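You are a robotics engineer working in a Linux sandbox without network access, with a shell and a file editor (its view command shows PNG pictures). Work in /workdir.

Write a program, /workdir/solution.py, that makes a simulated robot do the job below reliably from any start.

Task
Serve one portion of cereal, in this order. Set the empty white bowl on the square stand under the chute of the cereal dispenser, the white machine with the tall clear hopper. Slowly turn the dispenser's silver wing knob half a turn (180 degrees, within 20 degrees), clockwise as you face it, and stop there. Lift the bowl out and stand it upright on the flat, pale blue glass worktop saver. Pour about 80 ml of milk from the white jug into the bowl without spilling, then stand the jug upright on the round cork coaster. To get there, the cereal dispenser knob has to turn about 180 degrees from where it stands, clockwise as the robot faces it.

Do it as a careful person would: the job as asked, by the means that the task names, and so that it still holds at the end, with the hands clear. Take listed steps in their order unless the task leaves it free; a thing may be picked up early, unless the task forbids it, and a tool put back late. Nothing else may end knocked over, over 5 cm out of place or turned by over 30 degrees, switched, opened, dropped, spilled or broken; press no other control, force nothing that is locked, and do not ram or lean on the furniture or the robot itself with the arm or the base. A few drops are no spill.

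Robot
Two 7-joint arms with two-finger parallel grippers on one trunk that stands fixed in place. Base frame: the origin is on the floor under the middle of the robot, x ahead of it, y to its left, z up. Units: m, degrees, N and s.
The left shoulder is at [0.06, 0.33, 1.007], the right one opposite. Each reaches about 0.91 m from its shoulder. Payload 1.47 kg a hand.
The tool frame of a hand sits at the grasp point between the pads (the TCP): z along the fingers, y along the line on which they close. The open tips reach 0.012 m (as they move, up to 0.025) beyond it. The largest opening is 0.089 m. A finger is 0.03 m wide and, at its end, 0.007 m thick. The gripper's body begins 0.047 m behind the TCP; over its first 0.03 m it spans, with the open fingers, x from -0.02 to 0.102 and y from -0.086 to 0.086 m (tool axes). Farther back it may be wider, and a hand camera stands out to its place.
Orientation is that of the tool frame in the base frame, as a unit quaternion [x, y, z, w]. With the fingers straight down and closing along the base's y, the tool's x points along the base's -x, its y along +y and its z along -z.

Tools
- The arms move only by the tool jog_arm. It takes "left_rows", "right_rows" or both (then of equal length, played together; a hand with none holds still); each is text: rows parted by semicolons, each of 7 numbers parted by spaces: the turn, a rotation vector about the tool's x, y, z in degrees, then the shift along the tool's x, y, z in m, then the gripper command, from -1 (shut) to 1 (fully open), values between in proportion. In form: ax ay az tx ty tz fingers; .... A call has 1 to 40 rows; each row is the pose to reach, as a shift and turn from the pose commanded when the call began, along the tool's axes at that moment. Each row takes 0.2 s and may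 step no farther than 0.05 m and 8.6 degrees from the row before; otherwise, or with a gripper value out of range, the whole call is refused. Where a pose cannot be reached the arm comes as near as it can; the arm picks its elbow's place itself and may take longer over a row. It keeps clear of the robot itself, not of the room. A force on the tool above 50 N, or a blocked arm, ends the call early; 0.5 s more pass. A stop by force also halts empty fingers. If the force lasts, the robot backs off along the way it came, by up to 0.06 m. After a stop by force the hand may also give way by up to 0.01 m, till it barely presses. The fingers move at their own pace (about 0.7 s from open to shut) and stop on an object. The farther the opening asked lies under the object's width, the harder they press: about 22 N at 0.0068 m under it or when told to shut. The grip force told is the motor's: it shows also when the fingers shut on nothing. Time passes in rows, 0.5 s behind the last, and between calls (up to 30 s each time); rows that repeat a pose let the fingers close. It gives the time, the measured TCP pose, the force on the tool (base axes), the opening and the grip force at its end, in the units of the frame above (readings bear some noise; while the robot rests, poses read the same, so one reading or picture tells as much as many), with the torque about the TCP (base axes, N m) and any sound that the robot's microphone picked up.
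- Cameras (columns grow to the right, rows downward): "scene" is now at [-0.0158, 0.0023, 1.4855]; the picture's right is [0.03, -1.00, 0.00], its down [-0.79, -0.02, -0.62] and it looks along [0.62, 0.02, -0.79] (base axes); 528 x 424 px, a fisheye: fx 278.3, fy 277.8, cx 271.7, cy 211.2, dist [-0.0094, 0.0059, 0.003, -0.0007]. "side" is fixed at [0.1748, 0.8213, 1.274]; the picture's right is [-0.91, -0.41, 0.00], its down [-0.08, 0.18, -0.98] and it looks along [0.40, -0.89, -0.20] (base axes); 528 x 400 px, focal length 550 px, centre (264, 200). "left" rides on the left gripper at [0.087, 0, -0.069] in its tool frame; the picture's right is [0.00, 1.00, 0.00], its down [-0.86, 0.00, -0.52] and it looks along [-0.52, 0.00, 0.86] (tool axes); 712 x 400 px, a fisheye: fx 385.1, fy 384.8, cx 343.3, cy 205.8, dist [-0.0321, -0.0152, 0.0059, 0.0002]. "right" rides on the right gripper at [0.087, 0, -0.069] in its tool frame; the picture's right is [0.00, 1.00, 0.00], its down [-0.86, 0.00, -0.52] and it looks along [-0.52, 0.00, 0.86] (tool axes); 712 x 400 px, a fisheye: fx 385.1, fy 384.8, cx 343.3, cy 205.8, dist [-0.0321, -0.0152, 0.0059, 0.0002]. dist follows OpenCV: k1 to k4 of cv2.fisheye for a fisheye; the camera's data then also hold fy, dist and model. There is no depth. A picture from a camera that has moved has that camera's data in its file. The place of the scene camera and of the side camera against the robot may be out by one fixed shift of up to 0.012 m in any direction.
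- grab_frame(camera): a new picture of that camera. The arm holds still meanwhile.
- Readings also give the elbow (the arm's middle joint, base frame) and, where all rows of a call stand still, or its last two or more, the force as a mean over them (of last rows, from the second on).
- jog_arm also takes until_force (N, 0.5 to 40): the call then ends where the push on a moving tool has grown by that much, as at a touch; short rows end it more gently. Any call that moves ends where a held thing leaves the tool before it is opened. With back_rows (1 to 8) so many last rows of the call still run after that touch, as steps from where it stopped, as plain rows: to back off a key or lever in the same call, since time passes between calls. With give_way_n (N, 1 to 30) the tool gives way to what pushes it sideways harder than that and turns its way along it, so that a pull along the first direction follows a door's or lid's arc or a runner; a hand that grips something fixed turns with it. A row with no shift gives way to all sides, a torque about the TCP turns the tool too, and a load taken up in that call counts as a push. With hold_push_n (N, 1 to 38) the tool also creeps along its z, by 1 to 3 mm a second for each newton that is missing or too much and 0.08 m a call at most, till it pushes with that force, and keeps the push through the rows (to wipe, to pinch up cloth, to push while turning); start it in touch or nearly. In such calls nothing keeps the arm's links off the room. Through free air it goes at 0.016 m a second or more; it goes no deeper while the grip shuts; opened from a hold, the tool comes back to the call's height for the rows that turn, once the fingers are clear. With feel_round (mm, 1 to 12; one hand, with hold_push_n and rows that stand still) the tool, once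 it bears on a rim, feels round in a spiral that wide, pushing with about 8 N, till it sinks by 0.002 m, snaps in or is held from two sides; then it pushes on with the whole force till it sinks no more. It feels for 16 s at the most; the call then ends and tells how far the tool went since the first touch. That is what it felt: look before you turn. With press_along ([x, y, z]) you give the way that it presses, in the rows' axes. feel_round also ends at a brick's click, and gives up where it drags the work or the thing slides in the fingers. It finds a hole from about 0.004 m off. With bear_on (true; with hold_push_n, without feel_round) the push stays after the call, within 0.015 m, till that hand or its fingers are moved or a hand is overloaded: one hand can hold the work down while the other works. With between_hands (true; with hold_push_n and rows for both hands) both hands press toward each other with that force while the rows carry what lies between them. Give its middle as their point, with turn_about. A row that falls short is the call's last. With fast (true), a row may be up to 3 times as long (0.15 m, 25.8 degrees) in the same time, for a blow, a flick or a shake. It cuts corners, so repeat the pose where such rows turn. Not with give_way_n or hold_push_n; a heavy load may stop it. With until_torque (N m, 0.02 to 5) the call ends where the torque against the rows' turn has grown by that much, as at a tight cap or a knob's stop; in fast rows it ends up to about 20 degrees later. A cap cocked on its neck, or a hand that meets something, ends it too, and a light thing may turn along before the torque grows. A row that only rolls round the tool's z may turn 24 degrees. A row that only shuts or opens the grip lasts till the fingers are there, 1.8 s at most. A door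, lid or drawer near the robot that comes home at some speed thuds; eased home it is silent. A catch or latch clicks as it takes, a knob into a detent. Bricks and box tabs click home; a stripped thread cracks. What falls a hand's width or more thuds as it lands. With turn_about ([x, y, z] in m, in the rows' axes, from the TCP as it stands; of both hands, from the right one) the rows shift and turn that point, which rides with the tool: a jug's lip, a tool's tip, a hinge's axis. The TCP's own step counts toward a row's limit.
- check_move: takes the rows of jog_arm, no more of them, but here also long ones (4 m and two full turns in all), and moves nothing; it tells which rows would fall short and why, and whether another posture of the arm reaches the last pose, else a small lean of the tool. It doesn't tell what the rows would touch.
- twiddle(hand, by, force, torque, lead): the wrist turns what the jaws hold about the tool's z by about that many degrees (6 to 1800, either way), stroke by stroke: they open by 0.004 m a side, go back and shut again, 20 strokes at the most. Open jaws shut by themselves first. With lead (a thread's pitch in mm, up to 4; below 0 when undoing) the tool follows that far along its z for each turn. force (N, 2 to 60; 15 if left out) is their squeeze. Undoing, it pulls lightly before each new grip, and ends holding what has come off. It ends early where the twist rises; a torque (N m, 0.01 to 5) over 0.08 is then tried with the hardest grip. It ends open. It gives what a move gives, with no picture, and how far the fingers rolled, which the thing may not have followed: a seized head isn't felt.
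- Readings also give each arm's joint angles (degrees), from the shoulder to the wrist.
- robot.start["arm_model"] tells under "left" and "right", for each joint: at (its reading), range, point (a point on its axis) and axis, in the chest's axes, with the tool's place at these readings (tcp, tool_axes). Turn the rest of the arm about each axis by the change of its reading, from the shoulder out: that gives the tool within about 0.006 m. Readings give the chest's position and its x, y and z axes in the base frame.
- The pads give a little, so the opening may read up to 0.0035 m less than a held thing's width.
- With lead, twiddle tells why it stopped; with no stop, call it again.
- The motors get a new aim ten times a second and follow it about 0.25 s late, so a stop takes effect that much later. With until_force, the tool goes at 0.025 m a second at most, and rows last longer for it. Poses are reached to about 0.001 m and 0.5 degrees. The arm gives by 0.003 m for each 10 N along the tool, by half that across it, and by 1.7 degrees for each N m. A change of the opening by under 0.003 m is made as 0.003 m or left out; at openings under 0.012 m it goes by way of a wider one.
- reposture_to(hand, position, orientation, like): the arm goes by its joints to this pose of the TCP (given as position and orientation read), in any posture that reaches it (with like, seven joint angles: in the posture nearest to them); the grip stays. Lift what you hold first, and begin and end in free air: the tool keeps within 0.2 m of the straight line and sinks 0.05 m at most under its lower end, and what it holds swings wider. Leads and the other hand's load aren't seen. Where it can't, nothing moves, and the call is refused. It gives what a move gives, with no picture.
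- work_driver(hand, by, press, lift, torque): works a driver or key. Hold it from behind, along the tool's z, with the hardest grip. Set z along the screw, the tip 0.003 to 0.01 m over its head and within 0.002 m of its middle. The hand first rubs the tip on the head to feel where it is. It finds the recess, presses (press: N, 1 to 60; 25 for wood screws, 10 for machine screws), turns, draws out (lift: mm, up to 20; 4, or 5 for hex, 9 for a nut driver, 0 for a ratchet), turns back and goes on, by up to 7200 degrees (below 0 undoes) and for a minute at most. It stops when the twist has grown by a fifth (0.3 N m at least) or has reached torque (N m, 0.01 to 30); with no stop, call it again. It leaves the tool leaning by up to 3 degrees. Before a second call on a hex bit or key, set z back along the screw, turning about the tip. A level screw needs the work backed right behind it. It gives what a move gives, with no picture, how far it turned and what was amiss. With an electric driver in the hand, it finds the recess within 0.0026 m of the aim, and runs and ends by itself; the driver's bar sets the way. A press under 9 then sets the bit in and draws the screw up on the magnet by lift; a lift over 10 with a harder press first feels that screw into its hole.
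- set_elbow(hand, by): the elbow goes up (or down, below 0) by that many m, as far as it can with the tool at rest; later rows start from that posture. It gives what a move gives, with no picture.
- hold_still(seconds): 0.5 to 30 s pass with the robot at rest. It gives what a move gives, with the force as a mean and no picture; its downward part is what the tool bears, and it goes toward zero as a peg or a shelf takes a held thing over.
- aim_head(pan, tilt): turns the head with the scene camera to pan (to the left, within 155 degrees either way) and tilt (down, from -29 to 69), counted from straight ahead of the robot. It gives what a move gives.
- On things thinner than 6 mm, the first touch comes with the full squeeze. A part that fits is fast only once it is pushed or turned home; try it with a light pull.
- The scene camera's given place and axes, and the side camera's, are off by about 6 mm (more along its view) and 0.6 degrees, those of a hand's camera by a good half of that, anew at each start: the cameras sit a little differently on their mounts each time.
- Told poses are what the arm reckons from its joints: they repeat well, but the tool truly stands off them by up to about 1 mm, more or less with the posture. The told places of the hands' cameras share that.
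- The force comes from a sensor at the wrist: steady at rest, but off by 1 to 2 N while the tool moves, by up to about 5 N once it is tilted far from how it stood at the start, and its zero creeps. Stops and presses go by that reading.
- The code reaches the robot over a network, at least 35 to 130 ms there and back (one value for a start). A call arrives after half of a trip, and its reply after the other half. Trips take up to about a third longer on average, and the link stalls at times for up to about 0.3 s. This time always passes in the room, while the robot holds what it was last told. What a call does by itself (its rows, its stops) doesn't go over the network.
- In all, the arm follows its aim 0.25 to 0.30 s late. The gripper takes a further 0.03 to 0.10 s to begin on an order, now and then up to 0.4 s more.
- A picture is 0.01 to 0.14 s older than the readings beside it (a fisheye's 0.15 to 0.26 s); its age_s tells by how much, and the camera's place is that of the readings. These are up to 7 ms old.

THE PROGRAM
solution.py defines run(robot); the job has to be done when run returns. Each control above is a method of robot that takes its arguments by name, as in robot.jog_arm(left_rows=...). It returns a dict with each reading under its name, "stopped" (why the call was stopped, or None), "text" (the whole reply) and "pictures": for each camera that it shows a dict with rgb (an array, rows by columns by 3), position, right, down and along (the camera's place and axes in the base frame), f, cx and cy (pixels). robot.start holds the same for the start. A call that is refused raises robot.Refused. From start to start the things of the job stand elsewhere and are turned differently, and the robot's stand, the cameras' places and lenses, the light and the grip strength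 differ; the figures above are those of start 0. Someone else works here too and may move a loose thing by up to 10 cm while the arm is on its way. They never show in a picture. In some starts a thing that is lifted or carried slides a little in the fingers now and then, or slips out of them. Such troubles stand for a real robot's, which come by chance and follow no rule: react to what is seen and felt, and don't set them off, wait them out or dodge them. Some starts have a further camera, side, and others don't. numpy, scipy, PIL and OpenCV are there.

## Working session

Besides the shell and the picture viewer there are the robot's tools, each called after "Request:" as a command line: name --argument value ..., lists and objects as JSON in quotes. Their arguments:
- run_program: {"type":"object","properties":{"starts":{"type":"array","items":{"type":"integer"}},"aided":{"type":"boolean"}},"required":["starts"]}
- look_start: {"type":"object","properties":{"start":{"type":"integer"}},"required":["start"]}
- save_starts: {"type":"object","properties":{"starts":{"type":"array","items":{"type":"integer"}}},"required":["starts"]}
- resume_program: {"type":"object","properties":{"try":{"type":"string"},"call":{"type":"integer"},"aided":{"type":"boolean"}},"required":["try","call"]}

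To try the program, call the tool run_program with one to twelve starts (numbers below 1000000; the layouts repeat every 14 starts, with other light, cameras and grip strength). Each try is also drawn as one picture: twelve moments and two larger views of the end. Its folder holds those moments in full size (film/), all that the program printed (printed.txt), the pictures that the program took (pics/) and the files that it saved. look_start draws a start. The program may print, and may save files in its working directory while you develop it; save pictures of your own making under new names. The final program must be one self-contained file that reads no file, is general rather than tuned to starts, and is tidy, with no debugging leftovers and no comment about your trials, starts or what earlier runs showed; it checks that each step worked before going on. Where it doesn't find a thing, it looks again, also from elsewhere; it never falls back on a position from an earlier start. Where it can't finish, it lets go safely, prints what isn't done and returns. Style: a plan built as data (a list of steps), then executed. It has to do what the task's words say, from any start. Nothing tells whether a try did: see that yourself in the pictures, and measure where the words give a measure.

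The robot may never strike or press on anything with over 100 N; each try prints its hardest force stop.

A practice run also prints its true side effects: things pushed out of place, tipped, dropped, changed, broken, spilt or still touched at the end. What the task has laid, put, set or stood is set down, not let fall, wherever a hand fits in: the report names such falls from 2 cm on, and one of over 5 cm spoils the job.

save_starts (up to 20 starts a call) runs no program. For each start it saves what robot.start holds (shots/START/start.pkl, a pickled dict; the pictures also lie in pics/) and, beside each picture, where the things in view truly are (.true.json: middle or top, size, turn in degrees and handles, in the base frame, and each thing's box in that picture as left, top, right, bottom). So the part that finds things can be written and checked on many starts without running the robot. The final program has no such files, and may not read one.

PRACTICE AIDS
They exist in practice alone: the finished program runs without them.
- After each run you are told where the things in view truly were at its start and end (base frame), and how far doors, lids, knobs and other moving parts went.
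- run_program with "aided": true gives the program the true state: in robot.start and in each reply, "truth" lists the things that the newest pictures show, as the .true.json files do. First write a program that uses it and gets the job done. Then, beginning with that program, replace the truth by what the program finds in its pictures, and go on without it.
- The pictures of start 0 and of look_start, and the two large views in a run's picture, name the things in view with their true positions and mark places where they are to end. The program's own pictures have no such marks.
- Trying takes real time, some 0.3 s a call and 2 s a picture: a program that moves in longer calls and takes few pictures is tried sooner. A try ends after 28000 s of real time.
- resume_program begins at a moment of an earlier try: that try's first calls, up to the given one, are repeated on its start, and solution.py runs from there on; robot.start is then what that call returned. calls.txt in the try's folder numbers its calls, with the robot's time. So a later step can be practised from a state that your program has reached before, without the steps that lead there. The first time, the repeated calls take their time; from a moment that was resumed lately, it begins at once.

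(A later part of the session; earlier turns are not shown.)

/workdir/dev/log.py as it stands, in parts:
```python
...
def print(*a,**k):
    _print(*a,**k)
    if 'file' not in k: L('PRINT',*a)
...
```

Request:
run_program --starts '[3022,3023,48271,91357,130044,257719,388202,471986,563115,690437,777778,904561]' --aided false

```text
start 3022: the program ran to its end; ended at 321 s after 161 calls; force stops 0; side effects: none; picture: runs/020_start3022/film.png
truly, at the start (base frame, m): cereal bowl middle [0.567, 0.27, 0.933], turned -132.0 degrees; cereal dispenser stand top [0.705, -0.03, 0.916], turned -90.0 degrees; cereal dispenser knob middle [0.662, -0.03, 1.064], turned to 0.0 degrees (shut 0.0, open 360.0); glass worktop saver middle [0.71, -0.38, 0.907], turned -88.0 degrees; milk jug middle [0.493, -0.1, 0.955], turned 85.0 degrees; cork coaster middle [0.502, -0.251, 0.908], turned 99.0 degrees; cereal dispenser middle [0.72, -0.03, 1.1], turned -90.0 degrees
truly, at the end (base frame, m): cereal bowl middle [0.7, -0.36, 0.938], turned 176.0 degrees; cereal dispenser stand top [0.704, -0.028, 0.916], turned -91.0 degrees; cereal dispenser knob middle [0.66, -0.028, 1.064], turned to 178.6 degrees (shut 0.0, open 360.0); glass worktop saver middle [0.71, -0.38, 0.907], turned -88.0 degrees; milk jug middle [0.521, -0.243, 0.961], turned 14.0 degrees; cork coaster middle [0.502, -0.251, 0.908], turned 99.0 degrees
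truly, parts that move: cereal dispenser knob turns from 0 (shut) to 360 (open) degrees: 0 at the start, -0.3 to 179.6 on the way, 178.6 at the end; kettle lid turns from 0 (shut) to 82 (open) degrees: -0 at the start, -0 to -0 on the way, -0 at the end; swing bin flap turns from -65 (shut) to 65 (open) degrees: 0 at the start, 0 to 0 on the way, 0 at the end; kettle switch turns from 0 (shut) to 14 (open) degrees: 0 at the start, 0 to 0 on the way, 0 at the end
done: knob turned by 180 degrees, 80 ml of milk poured

start 3023: the program ran to its end; ended at 405 s after 211 calls; force stops 0; side effects: none; picture: runs/020_start3023/film.png
truly, at the start (base frame, m): cereal bowl middle [0.613, 0.451, 0.933], turned -161.0 degrees; cereal dispenser stand top [0.755, 0.07, 0.916], turned -90.0 degrees; cereal dispenser knob middle [0.712, 0.07, 1.064], turned to 0.0 degrees (shut 0.0, open 360.0); glass worktop saver middle [0.76, -0.28, 0.907], turned -88.0 degrees; milk jug middle [0.546, 0.042, 0.955], turned -110.0 degrees; cork coaster middle [0.555, -0.218, 0.908], turned 14.0 degrees
truly, at the end (base frame, m): cereal bowl middle [0.749, -0.265, 0.938], turned -167.0 degrees; cereal dispenser stand top [0.754, 0.07, 0.916], turned -90.0 degrees; cereal dispenser knob middle [0.711, 0.07, 1.064], turned to 178.1 degrees (shut 0.0, open 360.0); glass worktop saver middle [0.76, -0.28, 0.907], turned -88.0 degrees; milk jug middle [0.572, -0.21, 0.961], turned 30.0 degrees; cork coaster middle [0.555, -0.218, 0.908], turned 14.0 degrees
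truly, parts that move: cereal dispenser knob turns from 0 (shut) to 360 (open) degrees: 0 at the start, 0 to 179.8 on the way, 178.1 at the end; kettle switch turns from 0 (shut) to 14 (open) degrees: 0 at the start, 0 to 0 on the way, 0 at the end; kettle lid turns from 0 (shut) to 82 (open) degrees: -0 at the start, -0 to -0 on the way, -0 at the end; swing bin flap turns from -65 (shut) to 65 (open) degrees: 0 at the start, 0 to 0 on the way, 0 at the end
stand the bowl on the saver: the bowl has slid in the fingers
done: knob turned by 180 degrees, 82 ml of milk poured

start 48271: the program ran to its end; ended at 385 s after 188 calls; force stops 0; side effects: none; picture: runs/020_start48271/film.png
truly, at the start (base frame, m): cereal bowl middle [0.613, 0.451, 0.933], turned -161.0 degrees; cereal dispenser stand top [0.755, 0.07, 0.916], turned -90.0 degrees; cereal dispenser knob middle [0.712, 0.07, 1.064], turned to 0.0 degrees (shut 0.0, open 360.0); glass worktop saver middle [0.76, -0.28, 0.907], turned -88.0 degrees; milk jug middle [0.546, 0.042, 0.955], turned -110.0 degrees; cork coaster middle [0.555, -0.218, 0.908], turned 14.0 degrees
truly, at the end (base frame, m): cereal bowl middle [0.748, -0.258, 0.938], turned 170.0 degrees; cereal dispenser stand top [0.754, 0.071, 0.916], turned -90.0 degrees; cereal dispenser knob middle [0.711, 0.071, 1.064], turned to 180.7 degrees (shut 0.0, open 360.0); glass worktop saver middle [0.76, -0.28, 0.907], turned -88.0 degrees; milk jug middle [0.576, -0.207, 0.961], turned 29.0 degrees; cork coaster middle [0.555, -0.218, 0.908], turned 14.0 degrees
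truly, parts that move: cereal dispenser knob turns from 0 (shut) to 360 (open) degrees: 0 at the start, 0 to 180.7 on the way, 180.7 at the end; kettle switch turns from 0 (shut) to 14 (open) degrees: 0 at the start, 0 to 0 on the way, 0 at the end; kettle lid turns from 0 (shut) to 82 (open) degrees: -0 at the start, -0 to -0 on the way, -0 at the end; swing bin flap turns from -65 (shut) to 65 (open) degrees: 0 at the start, 0 to 0 on the way, 0 at the end
done: knob turned by 180 degrees, 85 ml of milk poured

start 91357: the program ran to its end; ended at 326 s after 160 calls; force stops 0; side effects: none; picture: runs/020_start91357/film.png
truly, at the start (base frame, m): cereal bowl middle [0.636, 0.49, 0.933], turned 114.0 degrees; cereal dispenser stand top [0.755, 0.07, 0.916], turned -90.0 degrees; cereal dispenser knob middle [0.712, 0.07, 1.064], turned to 0.0 degrees (shut 0.0, open 360.0); glass worktop saver middle [0.76, -0.28, 0.907], turned -88.0 degrees; milk jug middle [0.59, 0.095, 0.955], turned 95.0 degrees; cork coaster middle [0.54, -0.305, 0.908], turned 10.0 degrees
truly, at the end (base frame, m): cereal bowl middle [0.751, -0.26, 0.938], turned 93.0 degrees; cereal dispenser stand top [0.755, 0.071, 0.916], turned -90.0 degrees; cereal dispenser knob middle [0.711, 0.071, 1.064], turned to 179.9 degrees (shut 0.0, open 360.0); glass worktop saver middle [0.76, -0.28, 0.907], turned -88.0 degrees; milk jug middle [0.562, -0.3, 0.961], turned 15.0 degrees; cork coaster middle [0.54, -0.305, 0.908], turned 10.0 degrees
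truly, parts that move: cereal dispenser knob turns from 0 (shut) to 360 (open) degrees: 0 at the start, 0 to 179.9 on the way, 179.9 at the end; kettle switch turns from 0 (shut) to 14 (open) degrees: 0 at the start, 0 to 0 on the way, 0 at the end; kettle lid turns from 0 (shut) to 82 (open) degrees: -0 at the start, -0 to -0 on the way, -0 at the end; swing bin flap turns from -65 (shut) to 65 (open) degrees: 0 at the start, 0 to 0 on the way, 0 at the end; top cutlery drawer slides from 0 (shut) to 380 (open) mm: 0 at the start, 0 to 0 on the way, 0 at the end
done: knob turned by 180 degrees, 80 ml of milk poured

start 130044: the program ran to its end; ended at 348 s after 174 calls; force stops 0; side effects: none; picture: runs/020_start130044/film.png
truly, at the start (base frame, m): cereal bowl middle [0.567, 0.27, 0.933], turned -132.0 degrees; cereal dispenser stand top [0.705, -0.03, 0.916], turned -90.0 degrees; cereal dispenser knob middle [0.662, -0.03, 1.064], turned to 0.0 degrees (shut 0.0, open 360.0); glass worktop saver middle [0.71, -0.38, 0.907], turned -88.0 degrees; milk jug middle [0.493, -0.1, 0.955], turned 85.0 degrees; cork coaster middle [0.502, -0.251, 0.908], turned 99.0 degrees
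truly, at the end (base frame, m): cereal bowl middle [0.697, -0.361, 0.938], turned 178.0 degrees; cereal dispenser stand top [0.705, -0.029, 0.916], turned -90.0 degrees; cereal dispenser knob middle [0.661, -0.029, 1.064], turned to 180.0 degrees (shut 0.0, open 360.0); glass worktop saver middle [0.71, -0.38, 0.907], turned -88.0 degrees; milk jug middle [0.523, -0.247, 0.961], turned 15.0 degrees; cork coaster middle [0.502, -0.251, 0.908], turned 99.0 degrees
truly, parts that move: cereal dispenser knob turns from 0 (shut) to 360 (open) degrees: 0 at the start, 0 to 180.2 on the way, 180 at the end; kettle lid turns from 0 (shut) to 82 (open) degrees: -0 at the start, -0 to -0 on the way, -0 at the end; swing bin flap turns from -65 (shut) to 65 (open) degrees: 0 at the start, 0 to 0 on the way, 0 at the end; kettle switch turns from 0 (shut) to 14 (open) degrees: 0 at the start, 0 to 0 on the way, 0 at the end
move the jug out of the way of the knob: the jug has slid in the fingers
done: knob turned by 180 degrees, 81 ml of milk poured

start 257719: the program ran to its end; ended at 316 s after 160 calls; force stops 0; side effects: none; picture: runs/020_start257719/film.png
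truly, at the start (base frame, m): cereal bowl middle [0.636, 0.49, 0.933], turned 114.0 degrees; cereal dispenser stand top [0.755, 0.07, 0.916], turned -90.0 degrees; cereal dispenser knob middle [0.712, 0.07, 1.064], turned to 0.0 degrees (shut 0.0, open 360.0); glass worktop saver middle [0.76, -0.28, 0.907], turned -88.0 degrees; milk jug middle [0.59, 0.095, 0.955], turned 95.0 degrees; cork coaster middle [0.54, -0.305, 0.908], turned 10.0 degrees
truly, at the end (base frame, m): cereal bowl middle [0.751, -0.258, 0.938], turned 94.0 degrees; cereal dispenser stand top [0.755, 0.07, 0.916], turned -90.0 degrees; cereal dispenser knob middle [0.711, 0.07, 1.064], turned to 179.7 degrees (shut 0.0, open 360.0); glass worktop saver middle [0.76, -0.28, 0.907], turned -88.0 degrees; milk jug middle [0.565, -0.298, 0.961], turned 14.0 degrees; cork coaster middle [0.54, -0.305, 0.908], turned 10.0 degrees
truly, parts that move: cereal dispenser knob turns from 0 (shut) to 360 (open) degrees: 0 at the start, -0.1 to 179.8 on the way, 179.7 at the end; kettle switch turns from 0 (shut) to 14 (open) degrees: 0 at the start, 0 to 0 on the way, 0 at the end; kettle lid turns from 0 (shut) to 82 (open) degrees: -0 at the start, -0 to -0 on the way, -0 at the end; swing bin flap turns from -65 (shut) to 65 (open) degrees: 0 at the start, 0 to 0 on the way, 0 at the end; top cutlery drawer slides from 0 (shut) to 380 (open) mm: 0 at the start, 0 to 0 on the way, 0 at the end
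done: knob turned by 180 degrees, 83 ml of milk poured

start 388202: the program ran to its end; ended at 361 s after 187 calls; force stops 0; side effects: none; picture: runs/020_start388202/film.png
truly, at the start (base frame, m): cereal bowl middle [0.696, 0.445, 0.933], turned -10.0 degrees; cereal dispenser stand top [0.705, 0.07, 0.916], turned -90.0 degrees; cereal dispenser knob middle [0.662, 0.07, 1.064], turned to 0.0 degrees (shut 0.0, open 360.0); glass worktop saver middle [0.71, -0.28, 0.907], turned -88.0 degrees; milk jug middle [0.524, 0.105, 0.955], turned -94.0 degrees; cork coaster middle [0.5, -0.17, 0.908], turned -90.0 degrees; cereal dispenser middle [0.72, 0.07, 1.1], turned -90.0 degrees
truly, at the end (base frame, m): cereal bowl middle [0.698, -0.262, 0.938], turned -62.0 degrees; cereal dispenser stand top [0.704, 0.071, 0.916], turned -90.0 degrees; cereal dispenser knob middle [0.661, 0.071, 1.064], turned to 179.9 degrees (shut 0.0, open 360.0); glass worktop saver middle [0.71, -0.28, 0.907], turned -88.0 degrees; milk jug middle [0.52, -0.159, 0.961], turned 30.0 degrees; cork coaster middle [0.5, -0.17, 0.908], turned -90.0 degrees; kettle switch middle [0.671, -0.68, 0.943], turned to 0.0 degrees (shut 0.0, open 14.0)
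truly, parts that move: cereal dispenser knob turns from 0 (shut) to 360 (open) degrees: 0 at the start, -0.3 to 179.9 on the way, 179.9 at the end; kettle switch turns from 0 (shut) to 14 (open) degrees: 0 at the start, 0 to 0 on the way, 0 at the end; kettle lid turns from 0 (shut) to 82 (open) degrees: -0 at the start, -0 to -0 on the way, -0 at the end; swing bin flap turns from -65 (shut) to 65 (open) degrees: 0 at the start, 0 to 0 on the way, 0 at the end; wall switch of the power bank socket turns from -12 (shut) to 12 (open) degrees: 12 at the start, 12 to 12 on the way, 12 at the end
done: knob turned by 180 degrees, 79 ml of milk poured

start 471986: the program ran to its end; ended at 324 s after 165 calls; force stops 0; side effects: none; picture: runs/020_start471986/film.png
truly, at the start (base frame, m): cereal bowl middle [0.595, 0.432, 0.933], turned 130.0 degrees; cereal dispenser stand top [0.705, 0.07, 0.916], turned -90.0 degrees; cereal dispenser knob middle [0.662, 0.07, 1.064], turned to 0.0 degrees (shut 0.0, open 360.0); glass worktop saver middle [0.71, -0.28, 0.907], turned -88.0 degrees; milk jug middle [0.513, -0.004, 0.955], turned -3.0 degrees; cork coaster middle [0.494, -0.266, 0.908], turned -178.0 degrees
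truly, at the end (base frame, m): cereal bowl middle [0.7, -0.26, 0.938], turned 100.0 degrees; cereal dispenser stand top [0.705, 0.07, 0.916], turned -90.0 degrees; cereal dispenser knob middle [0.661, 0.07, 1.064], turned to 179.5 degrees (shut 0.0, open 360.0); glass worktop saver middle [0.71, -0.28, 0.907], turned -88.0 degrees; milk jug middle [0.513, -0.251, 0.961], turned 44.0 degrees; cork coaster middle [0.494, -0.266, 0.908], turned -178.0 degrees; kettle switch middle [0.671, -0.68, 0.943], turned to 0.0 degrees (shut 0.0, open 14.0)
truly, parts that move: cereal dispenser knob turns from 0 (shut) to 360 (open) degrees: 0 at the start, -0.4 to 179.5 on the way, 179.5 at the end; kettle switch turns from 0 (shut) to 14 (open) degrees: 0 at the start, 0 to 0 on the way, 0 at the end; kettle lid turns from 0 (shut) to 82 (open) degrees: -0 at the start, -0 to -0 on the way, -0 at the end; swing bin flap turns from -65 (shut) to 65 (open) degrees: 0 at the start, 0 to 0 on the way, 0 at the end
done: knob turned by 180 degrees, 83 ml of milk poured

start 563115: the program ran to its end; ended at 334 s after 165 calls; force stops 0; side effects: none; picture: runs/020_start563115/film.png
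truly, at the start (base frame, m): cereal bowl middle [0.636, 0.49, 0.933], turned 114.0 degrees; cereal dispenser stand top [0.755, 0.07, 0.916], turned -90.0 degrees; cereal dispenser knob middle [0.712, 0.07, 1.064], turned to 0.0 degrees (shut 0.0, open 360.0); glass worktop saver middle [0.76, -0.28, 0.907], turned -88.0 degrees; milk jug middle [0.59, 0.095, 0.955], turned 95.0 degrees; cork coaster middle [0.54, -0.305, 0.908], turned 10.0 degrees
truly, at the end (base frame, m): cereal bowl middle [0.749, -0.261, 0.938], turned 94.0 degrees; cereal dispenser stand top [0.755, 0.071, 0.916], turned -90.0 degrees; cereal dispenser knob middle [0.711, 0.071, 1.064], turned to 179.8 degrees (shut 0.0, open 360.0); glass worktop saver middle [0.76, -0.28, 0.907], turned -88.0 degrees; milk jug middle [0.561, -0.296, 0.961], turned 30.0 degrees; cork coaster middle [0.54, -0.305, 0.908], turned 10.0 degrees
truly, parts that move: cereal dispenser knob turns from 0 (shut) to 360 (open) degrees: 0 at the start, -0.1 to 179.8 on the way, 179.8 at the end; kettle lid turns from 0 (shut) to 82 (open) degrees: -0 at the start, -0 to -0 on the way, -0 at the end; kettle switch turns from 0 (shut) to 14 (open) degrees: 0 at the start, 0 to 0 on the way, 0 at the end; swing bin flap turns from -65 (shut) to 65 (open) degrees: 0 at the start, 0 to 0 on the way, 0 at the end
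done: knob turned by 180 degrees, 83 ml of milk poured

start 690437: the program ran to its end; ended at 365 s after 189 calls; force stops 0; side effects: none; picture: runs/020_start690437/film.png
truly, at the start (base frame, m): cereal bowl middle [0.613, 0.451, 0.933], turned -161.0 degrees; cereal dispenser stand top [0.755, 0.07, 0.916], turned -90.0 degrees; cereal dispenser knob middle [0.712, 0.07, 1.064], turned to 0.0 degrees (shut 0.0, open 360.0); glass worktop saver middle [0.76, -0.28, 0.907], turned -88.0 degrees; milk jug middle [0.546, 0.042, 0.955], turned -110.0 degrees; cork coaster middle [0.555, -0.218, 0.908], turned 14.0 degrees
truly, at the end (base frame, m): cereal bowl middle [0.75, -0.261, 0.938], turned -169.0 degrees; cereal dispenser stand top [0.755, 0.069, 0.916], turned -90.0 degrees; cereal dispenser knob middle [0.712, 0.068, 1.064], turned to 180.2 degrees (shut 0.0, open 360.0); glass worktop saver middle [0.76, -0.28, 0.907], turned -88.0 degrees; milk jug middle [0.578, -0.215, 0.961], turned 15.0 degrees; cork coaster middle [0.555, -0.218, 0.908], turned 14.0 degrees
truly, parts that move: cereal dispenser knob turns from 0 (shut) to 360 (open) degrees: 0 at the start, 0 to 180.2 on the way, 180.2 at the end; kettle switch turns from 0 (shut) to 14 (open) degrees: 0 at the start, 0 to 0 on the way, 0 at the end; kettle lid turns from 0 (shut) to 82 (open) degrees: -0 at the start, -0 to -0 on the way, -0 at the end; swing bin flap turns from -65 (shut) to 65 (open) degrees: 0 at the start, 0 to 0 on the way, 0 at the end
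done: knob turned by 180 degrees, 83 ml of milk poured

start 777778: the program ran to its end; ended at 332 s after 163 calls; force stops 0; side effects: none; picture: runs/020_start777778/film.png
truly, at the start (base frame, m): cereal bowl middle [0.551, 0.327, 0.933], turned 8.0 degrees; cereal dispenser stand top [0.705, 0.07, 0.916], turned -90.0 degrees; cereal dispenser knob middle [0.662, 0.07, 1.064], turned to 0.0 degrees (shut 0.0, open 360.0); glass worktop saver middle [0.71, -0.28, 0.907], turned -88.0 degrees; milk jug middle [0.48, 0.049, 0.955], turned 103.0 degrees; cork coaster middle [0.5, -0.17, 0.908], turned -90.0 degrees
truly, at the end (base frame, m): cereal bowl middle [0.699, -0.26, 0.938], turned -26.0 degrees; cereal dispenser stand top [0.705, 0.07, 0.916], turned -90.0 degrees; cereal dispenser knob middle [0.661, 0.07, 1.064], turned to 180.2 degrees (shut 0.0, open 360.0); glass worktop saver middle [0.71, -0.28, 0.907], turned -88.0 degrees; milk jug middle [0.516, -0.158, 0.961], turned 45.0 degrees; cork coaster middle [0.5, -0.17, 0.908], turned -90.0 degrees; kettle switch middle [0.671, -0.68, 0.943], turned to 0.0 degrees (shut 0.0, open 14.0)
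truly, parts that move: cereal dispenser knob turns from 0 (shut) to 360 (open) degrees: 0 at the start, -0.3 to 180.2 on the way, 180.2 at the end; kettle switch turns from 0 (shut) to 14 (open) degrees: 0 at the start, 0 to 0 on the way, 0 at the end; kettle lid turns from 0 (shut) to 82 (open) degrees: -0 at the start, -0 to -0 on the way, -0 at the end; swing bin flap turns from -65 (shut) to 65 (open) degrees: 0 at the start, 0 to 0 on the way, 0 at the end
done: knob turned by 180 degrees, 77 ml of milk poured

start 904561: the program ran to its end; ended at 329 s after 161 calls; force stops 0; side effects: none; picture: runs/020_start904561/film.png
truly, at the start (base frame, m): cereal bowl middle [0.636, 0.49, 0.933], turned 114.0 degrees; cereal dispenser stand top [0.755, 0.07, 0.916], turned -90.0 degrees; cereal dispenser knob middle [0.712, 0.07, 1.064], turned to 0.0 degrees (shut 0.0, open 360.0); glass worktop saver middle [0.76, -0.28, 0.907], turned -88.0 degrees; milk jug middle [0.59, 0.095, 0.955], turned 95.0 degrees; cork coaster middle [0.54, -0.305, 0.908], turned 10.0 degrees
truly, at the end (base frame, m): cereal bowl middle [0.749, -0.258, 0.938], turned 92.0 degrees; cereal dispenser stand top [0.755, 0.07, 0.916], turned -90.0 degrees; cereal dispenser knob middle [0.712, 0.069, 1.064], turned to 179.8 degrees (shut 0.0, open 360.0); glass worktop saver middle [0.76, -0.28, 0.907], turned -88.0 degrees; milk jug middle [0.561, -0.299, 0.961], turned 15.0 degrees; cork coaster middle [0.54, -0.305, 0.908], turned 10.0 degrees
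truly, parts that move: cereal dispenser knob turns from 0 (shut) to 360 (open) degrees: 0 at the start, -0.3 to 179.8 on the way, 179.8 at the end; kettle switch turns from 0 (shut) to 14 (open) degrees: 0 at the start, 0 to 0 on the way, 0 at the end; kettle lid turns from 0 (shut) to 82 (open) degrees: -0 at the start, -0 to -0 on the way, -0 at the end; swing bin flap turns from -65 (shut) to 65 (open) degrees: 0 at the start, 0 to 0 on the way, 0 at the end; top cutlery drawer slides from 0 (shut) to 380 (open) mm: 0 at the start, 0 to 0 on the way, 0 at the end
done: knob turned by 180 degrees, 84 ml of milk poured
```

```bash
cd /workdir && cat > dev/ends.py <<'E'
import sys,glob,cv2,numpy as np
tiles=[]
for d in sorted(glob.glob(f'/workdir/runs/{sys.argv[1]}_start*')):
    im=cv2.imread(sorted(glob.glob(d+'/film/*.png'))[-1])[125:275,200:500]
    im=cv2.resize(im,None,fx=2,fy=2,interpolation=cv2.INTER_CUBIC); cv2.putText(im,d.split('/')[-1],(3,290),0,.55,(0,255,255),1); tiles.append(im)
cv2.imwrite('/workdir/dev/ends.png',np.vstack([np.hstack(tiles[i:i+3]) for i in range(0,len(tiles),3)]))
E
python3 dev/ends.py 020; python3 dev/hoops.py 020; cmp solution.py runs/020_start3022/solution.py && cmp solution.py runs/019_start3010/solution.py && echo same file
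```

```text
020_start130044 []
020_start257719 []
020_start3022 []
020_start3023 []
020_start388202 [(336, 236, 132), (328, 229, 1)]
020_start471986 []
020_start48271 []
020_start563115 []
020_start690437 []
020_start777778 [(336, 238, 256), (322, 233, 1), (323, 245, 16)]
020_start904561 []
020_start91357 [(179, 236, 24)]
same file
```

View /workdir/dev/ends.png

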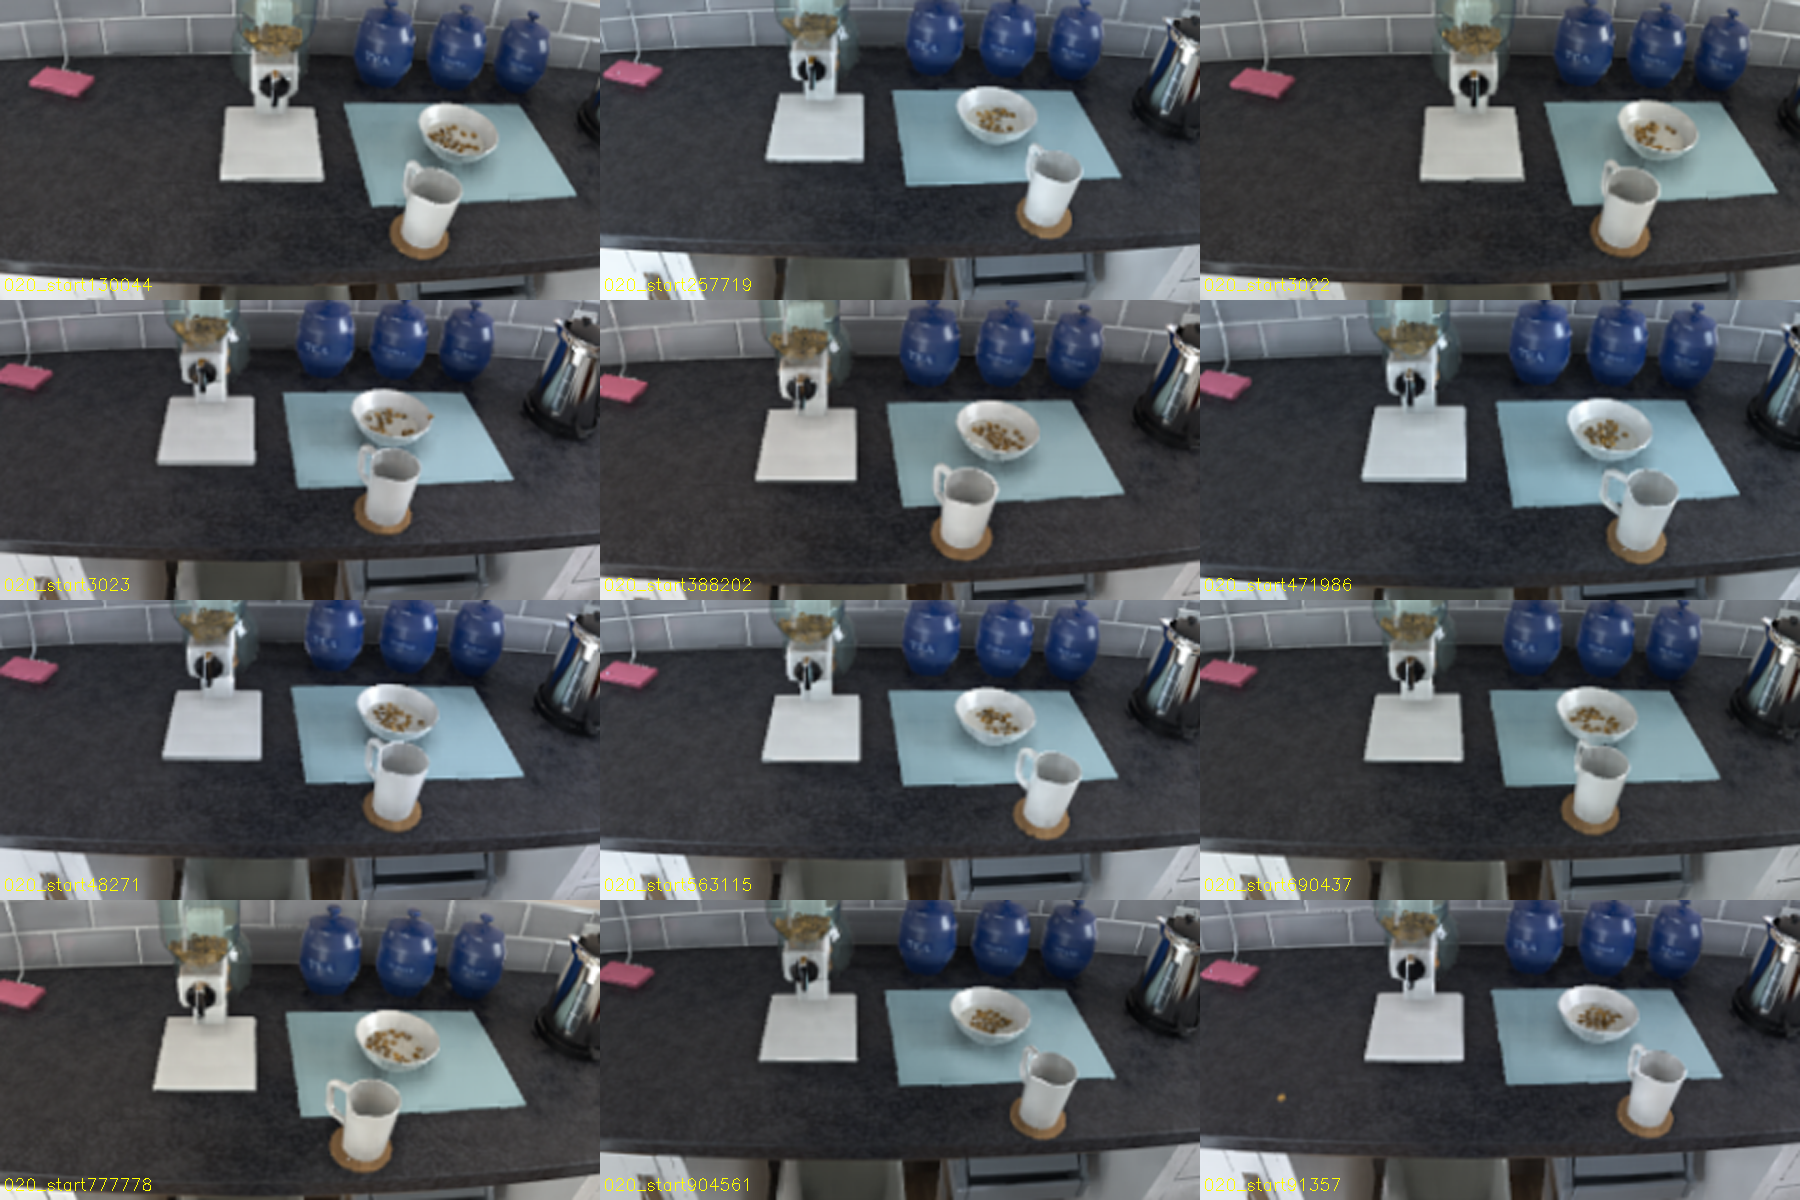

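```bash
cd /workdir && python3 - <<'E'
import glob,cv2,numpy as np
d='runs/020_start3023'
fs=sorted(glob.glob(d+'/pics/*_scene.png')); print(len(fs))
tiles=[]
for f in fs[-8:]:
    im=cv2.imread(f)[160:250,230:390]
    im=cv2.resize(im,None,fx=3,fy=3,interpolation=cv2.INTER_CUBIC); cv2.putText(im,f.split('/')[-1],(3,262),0,.55,(0,255,255),1); tiles.append(im)
top=np.vstack([np.hstack(tiles[i:i+4]) for i in range(0,8,4)])
rs=sorted(glob.glob(d+'/pics/*_right.png'))[-24:]
t=[]
for f in rs[::2]:
    im=cv2.resize(cv2.imread(f),(480,270),interpolation=cv2.INTER_AREA); cv2.putText(im,f.split('/')[-1],(3,262),0,.55,(0,255,255),1); t.append(im)
cv2.imwrite('dev/t.png',np.vstack([top]+[np.hstack(t[i:i+4]) for i in range(0,12,4)]))
E
```

```text
25
```

View /workdir/dev/t.png

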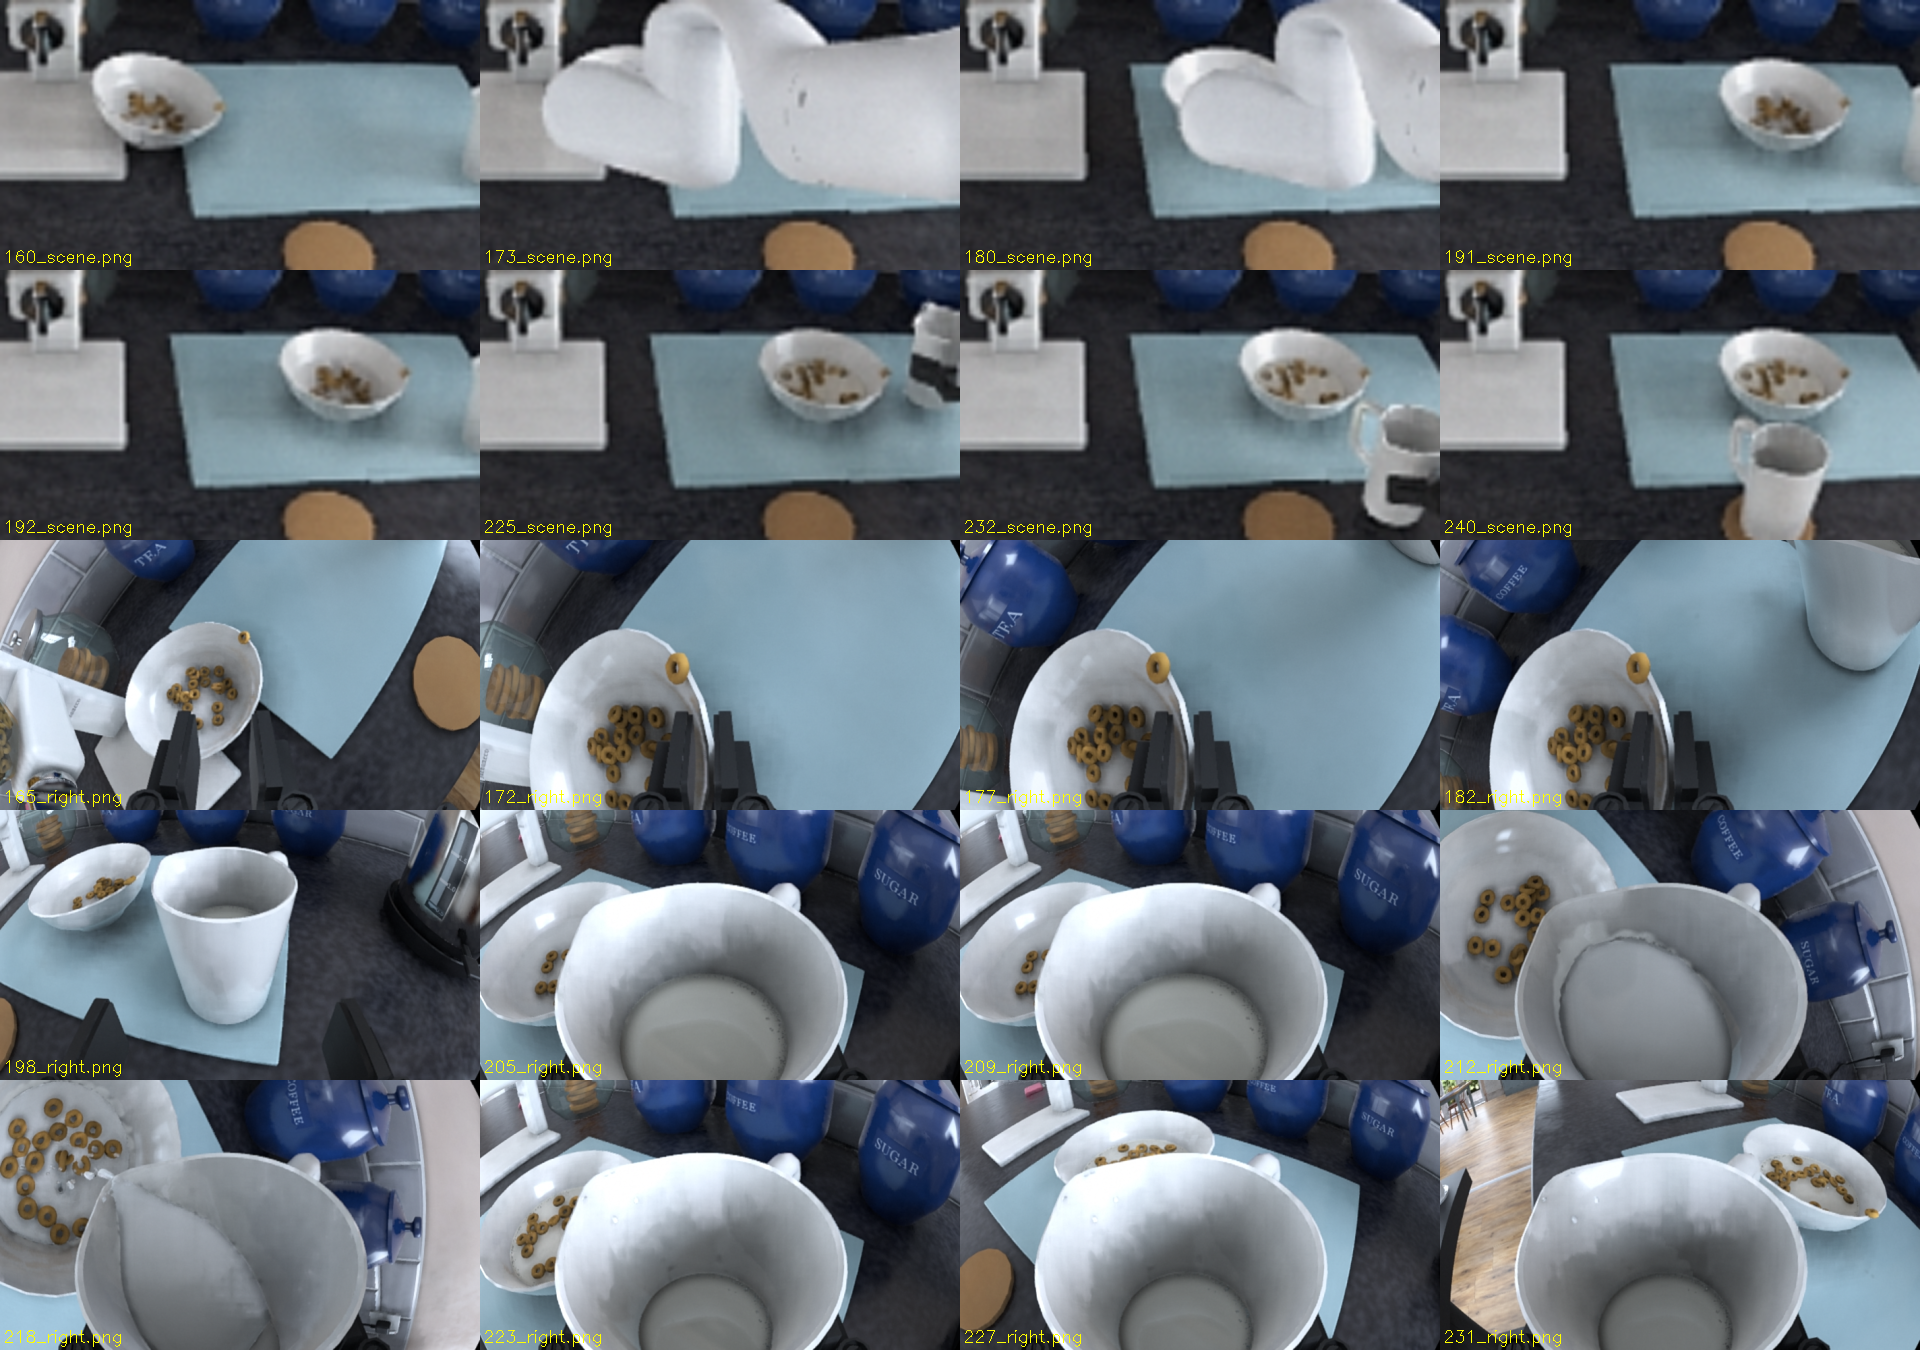

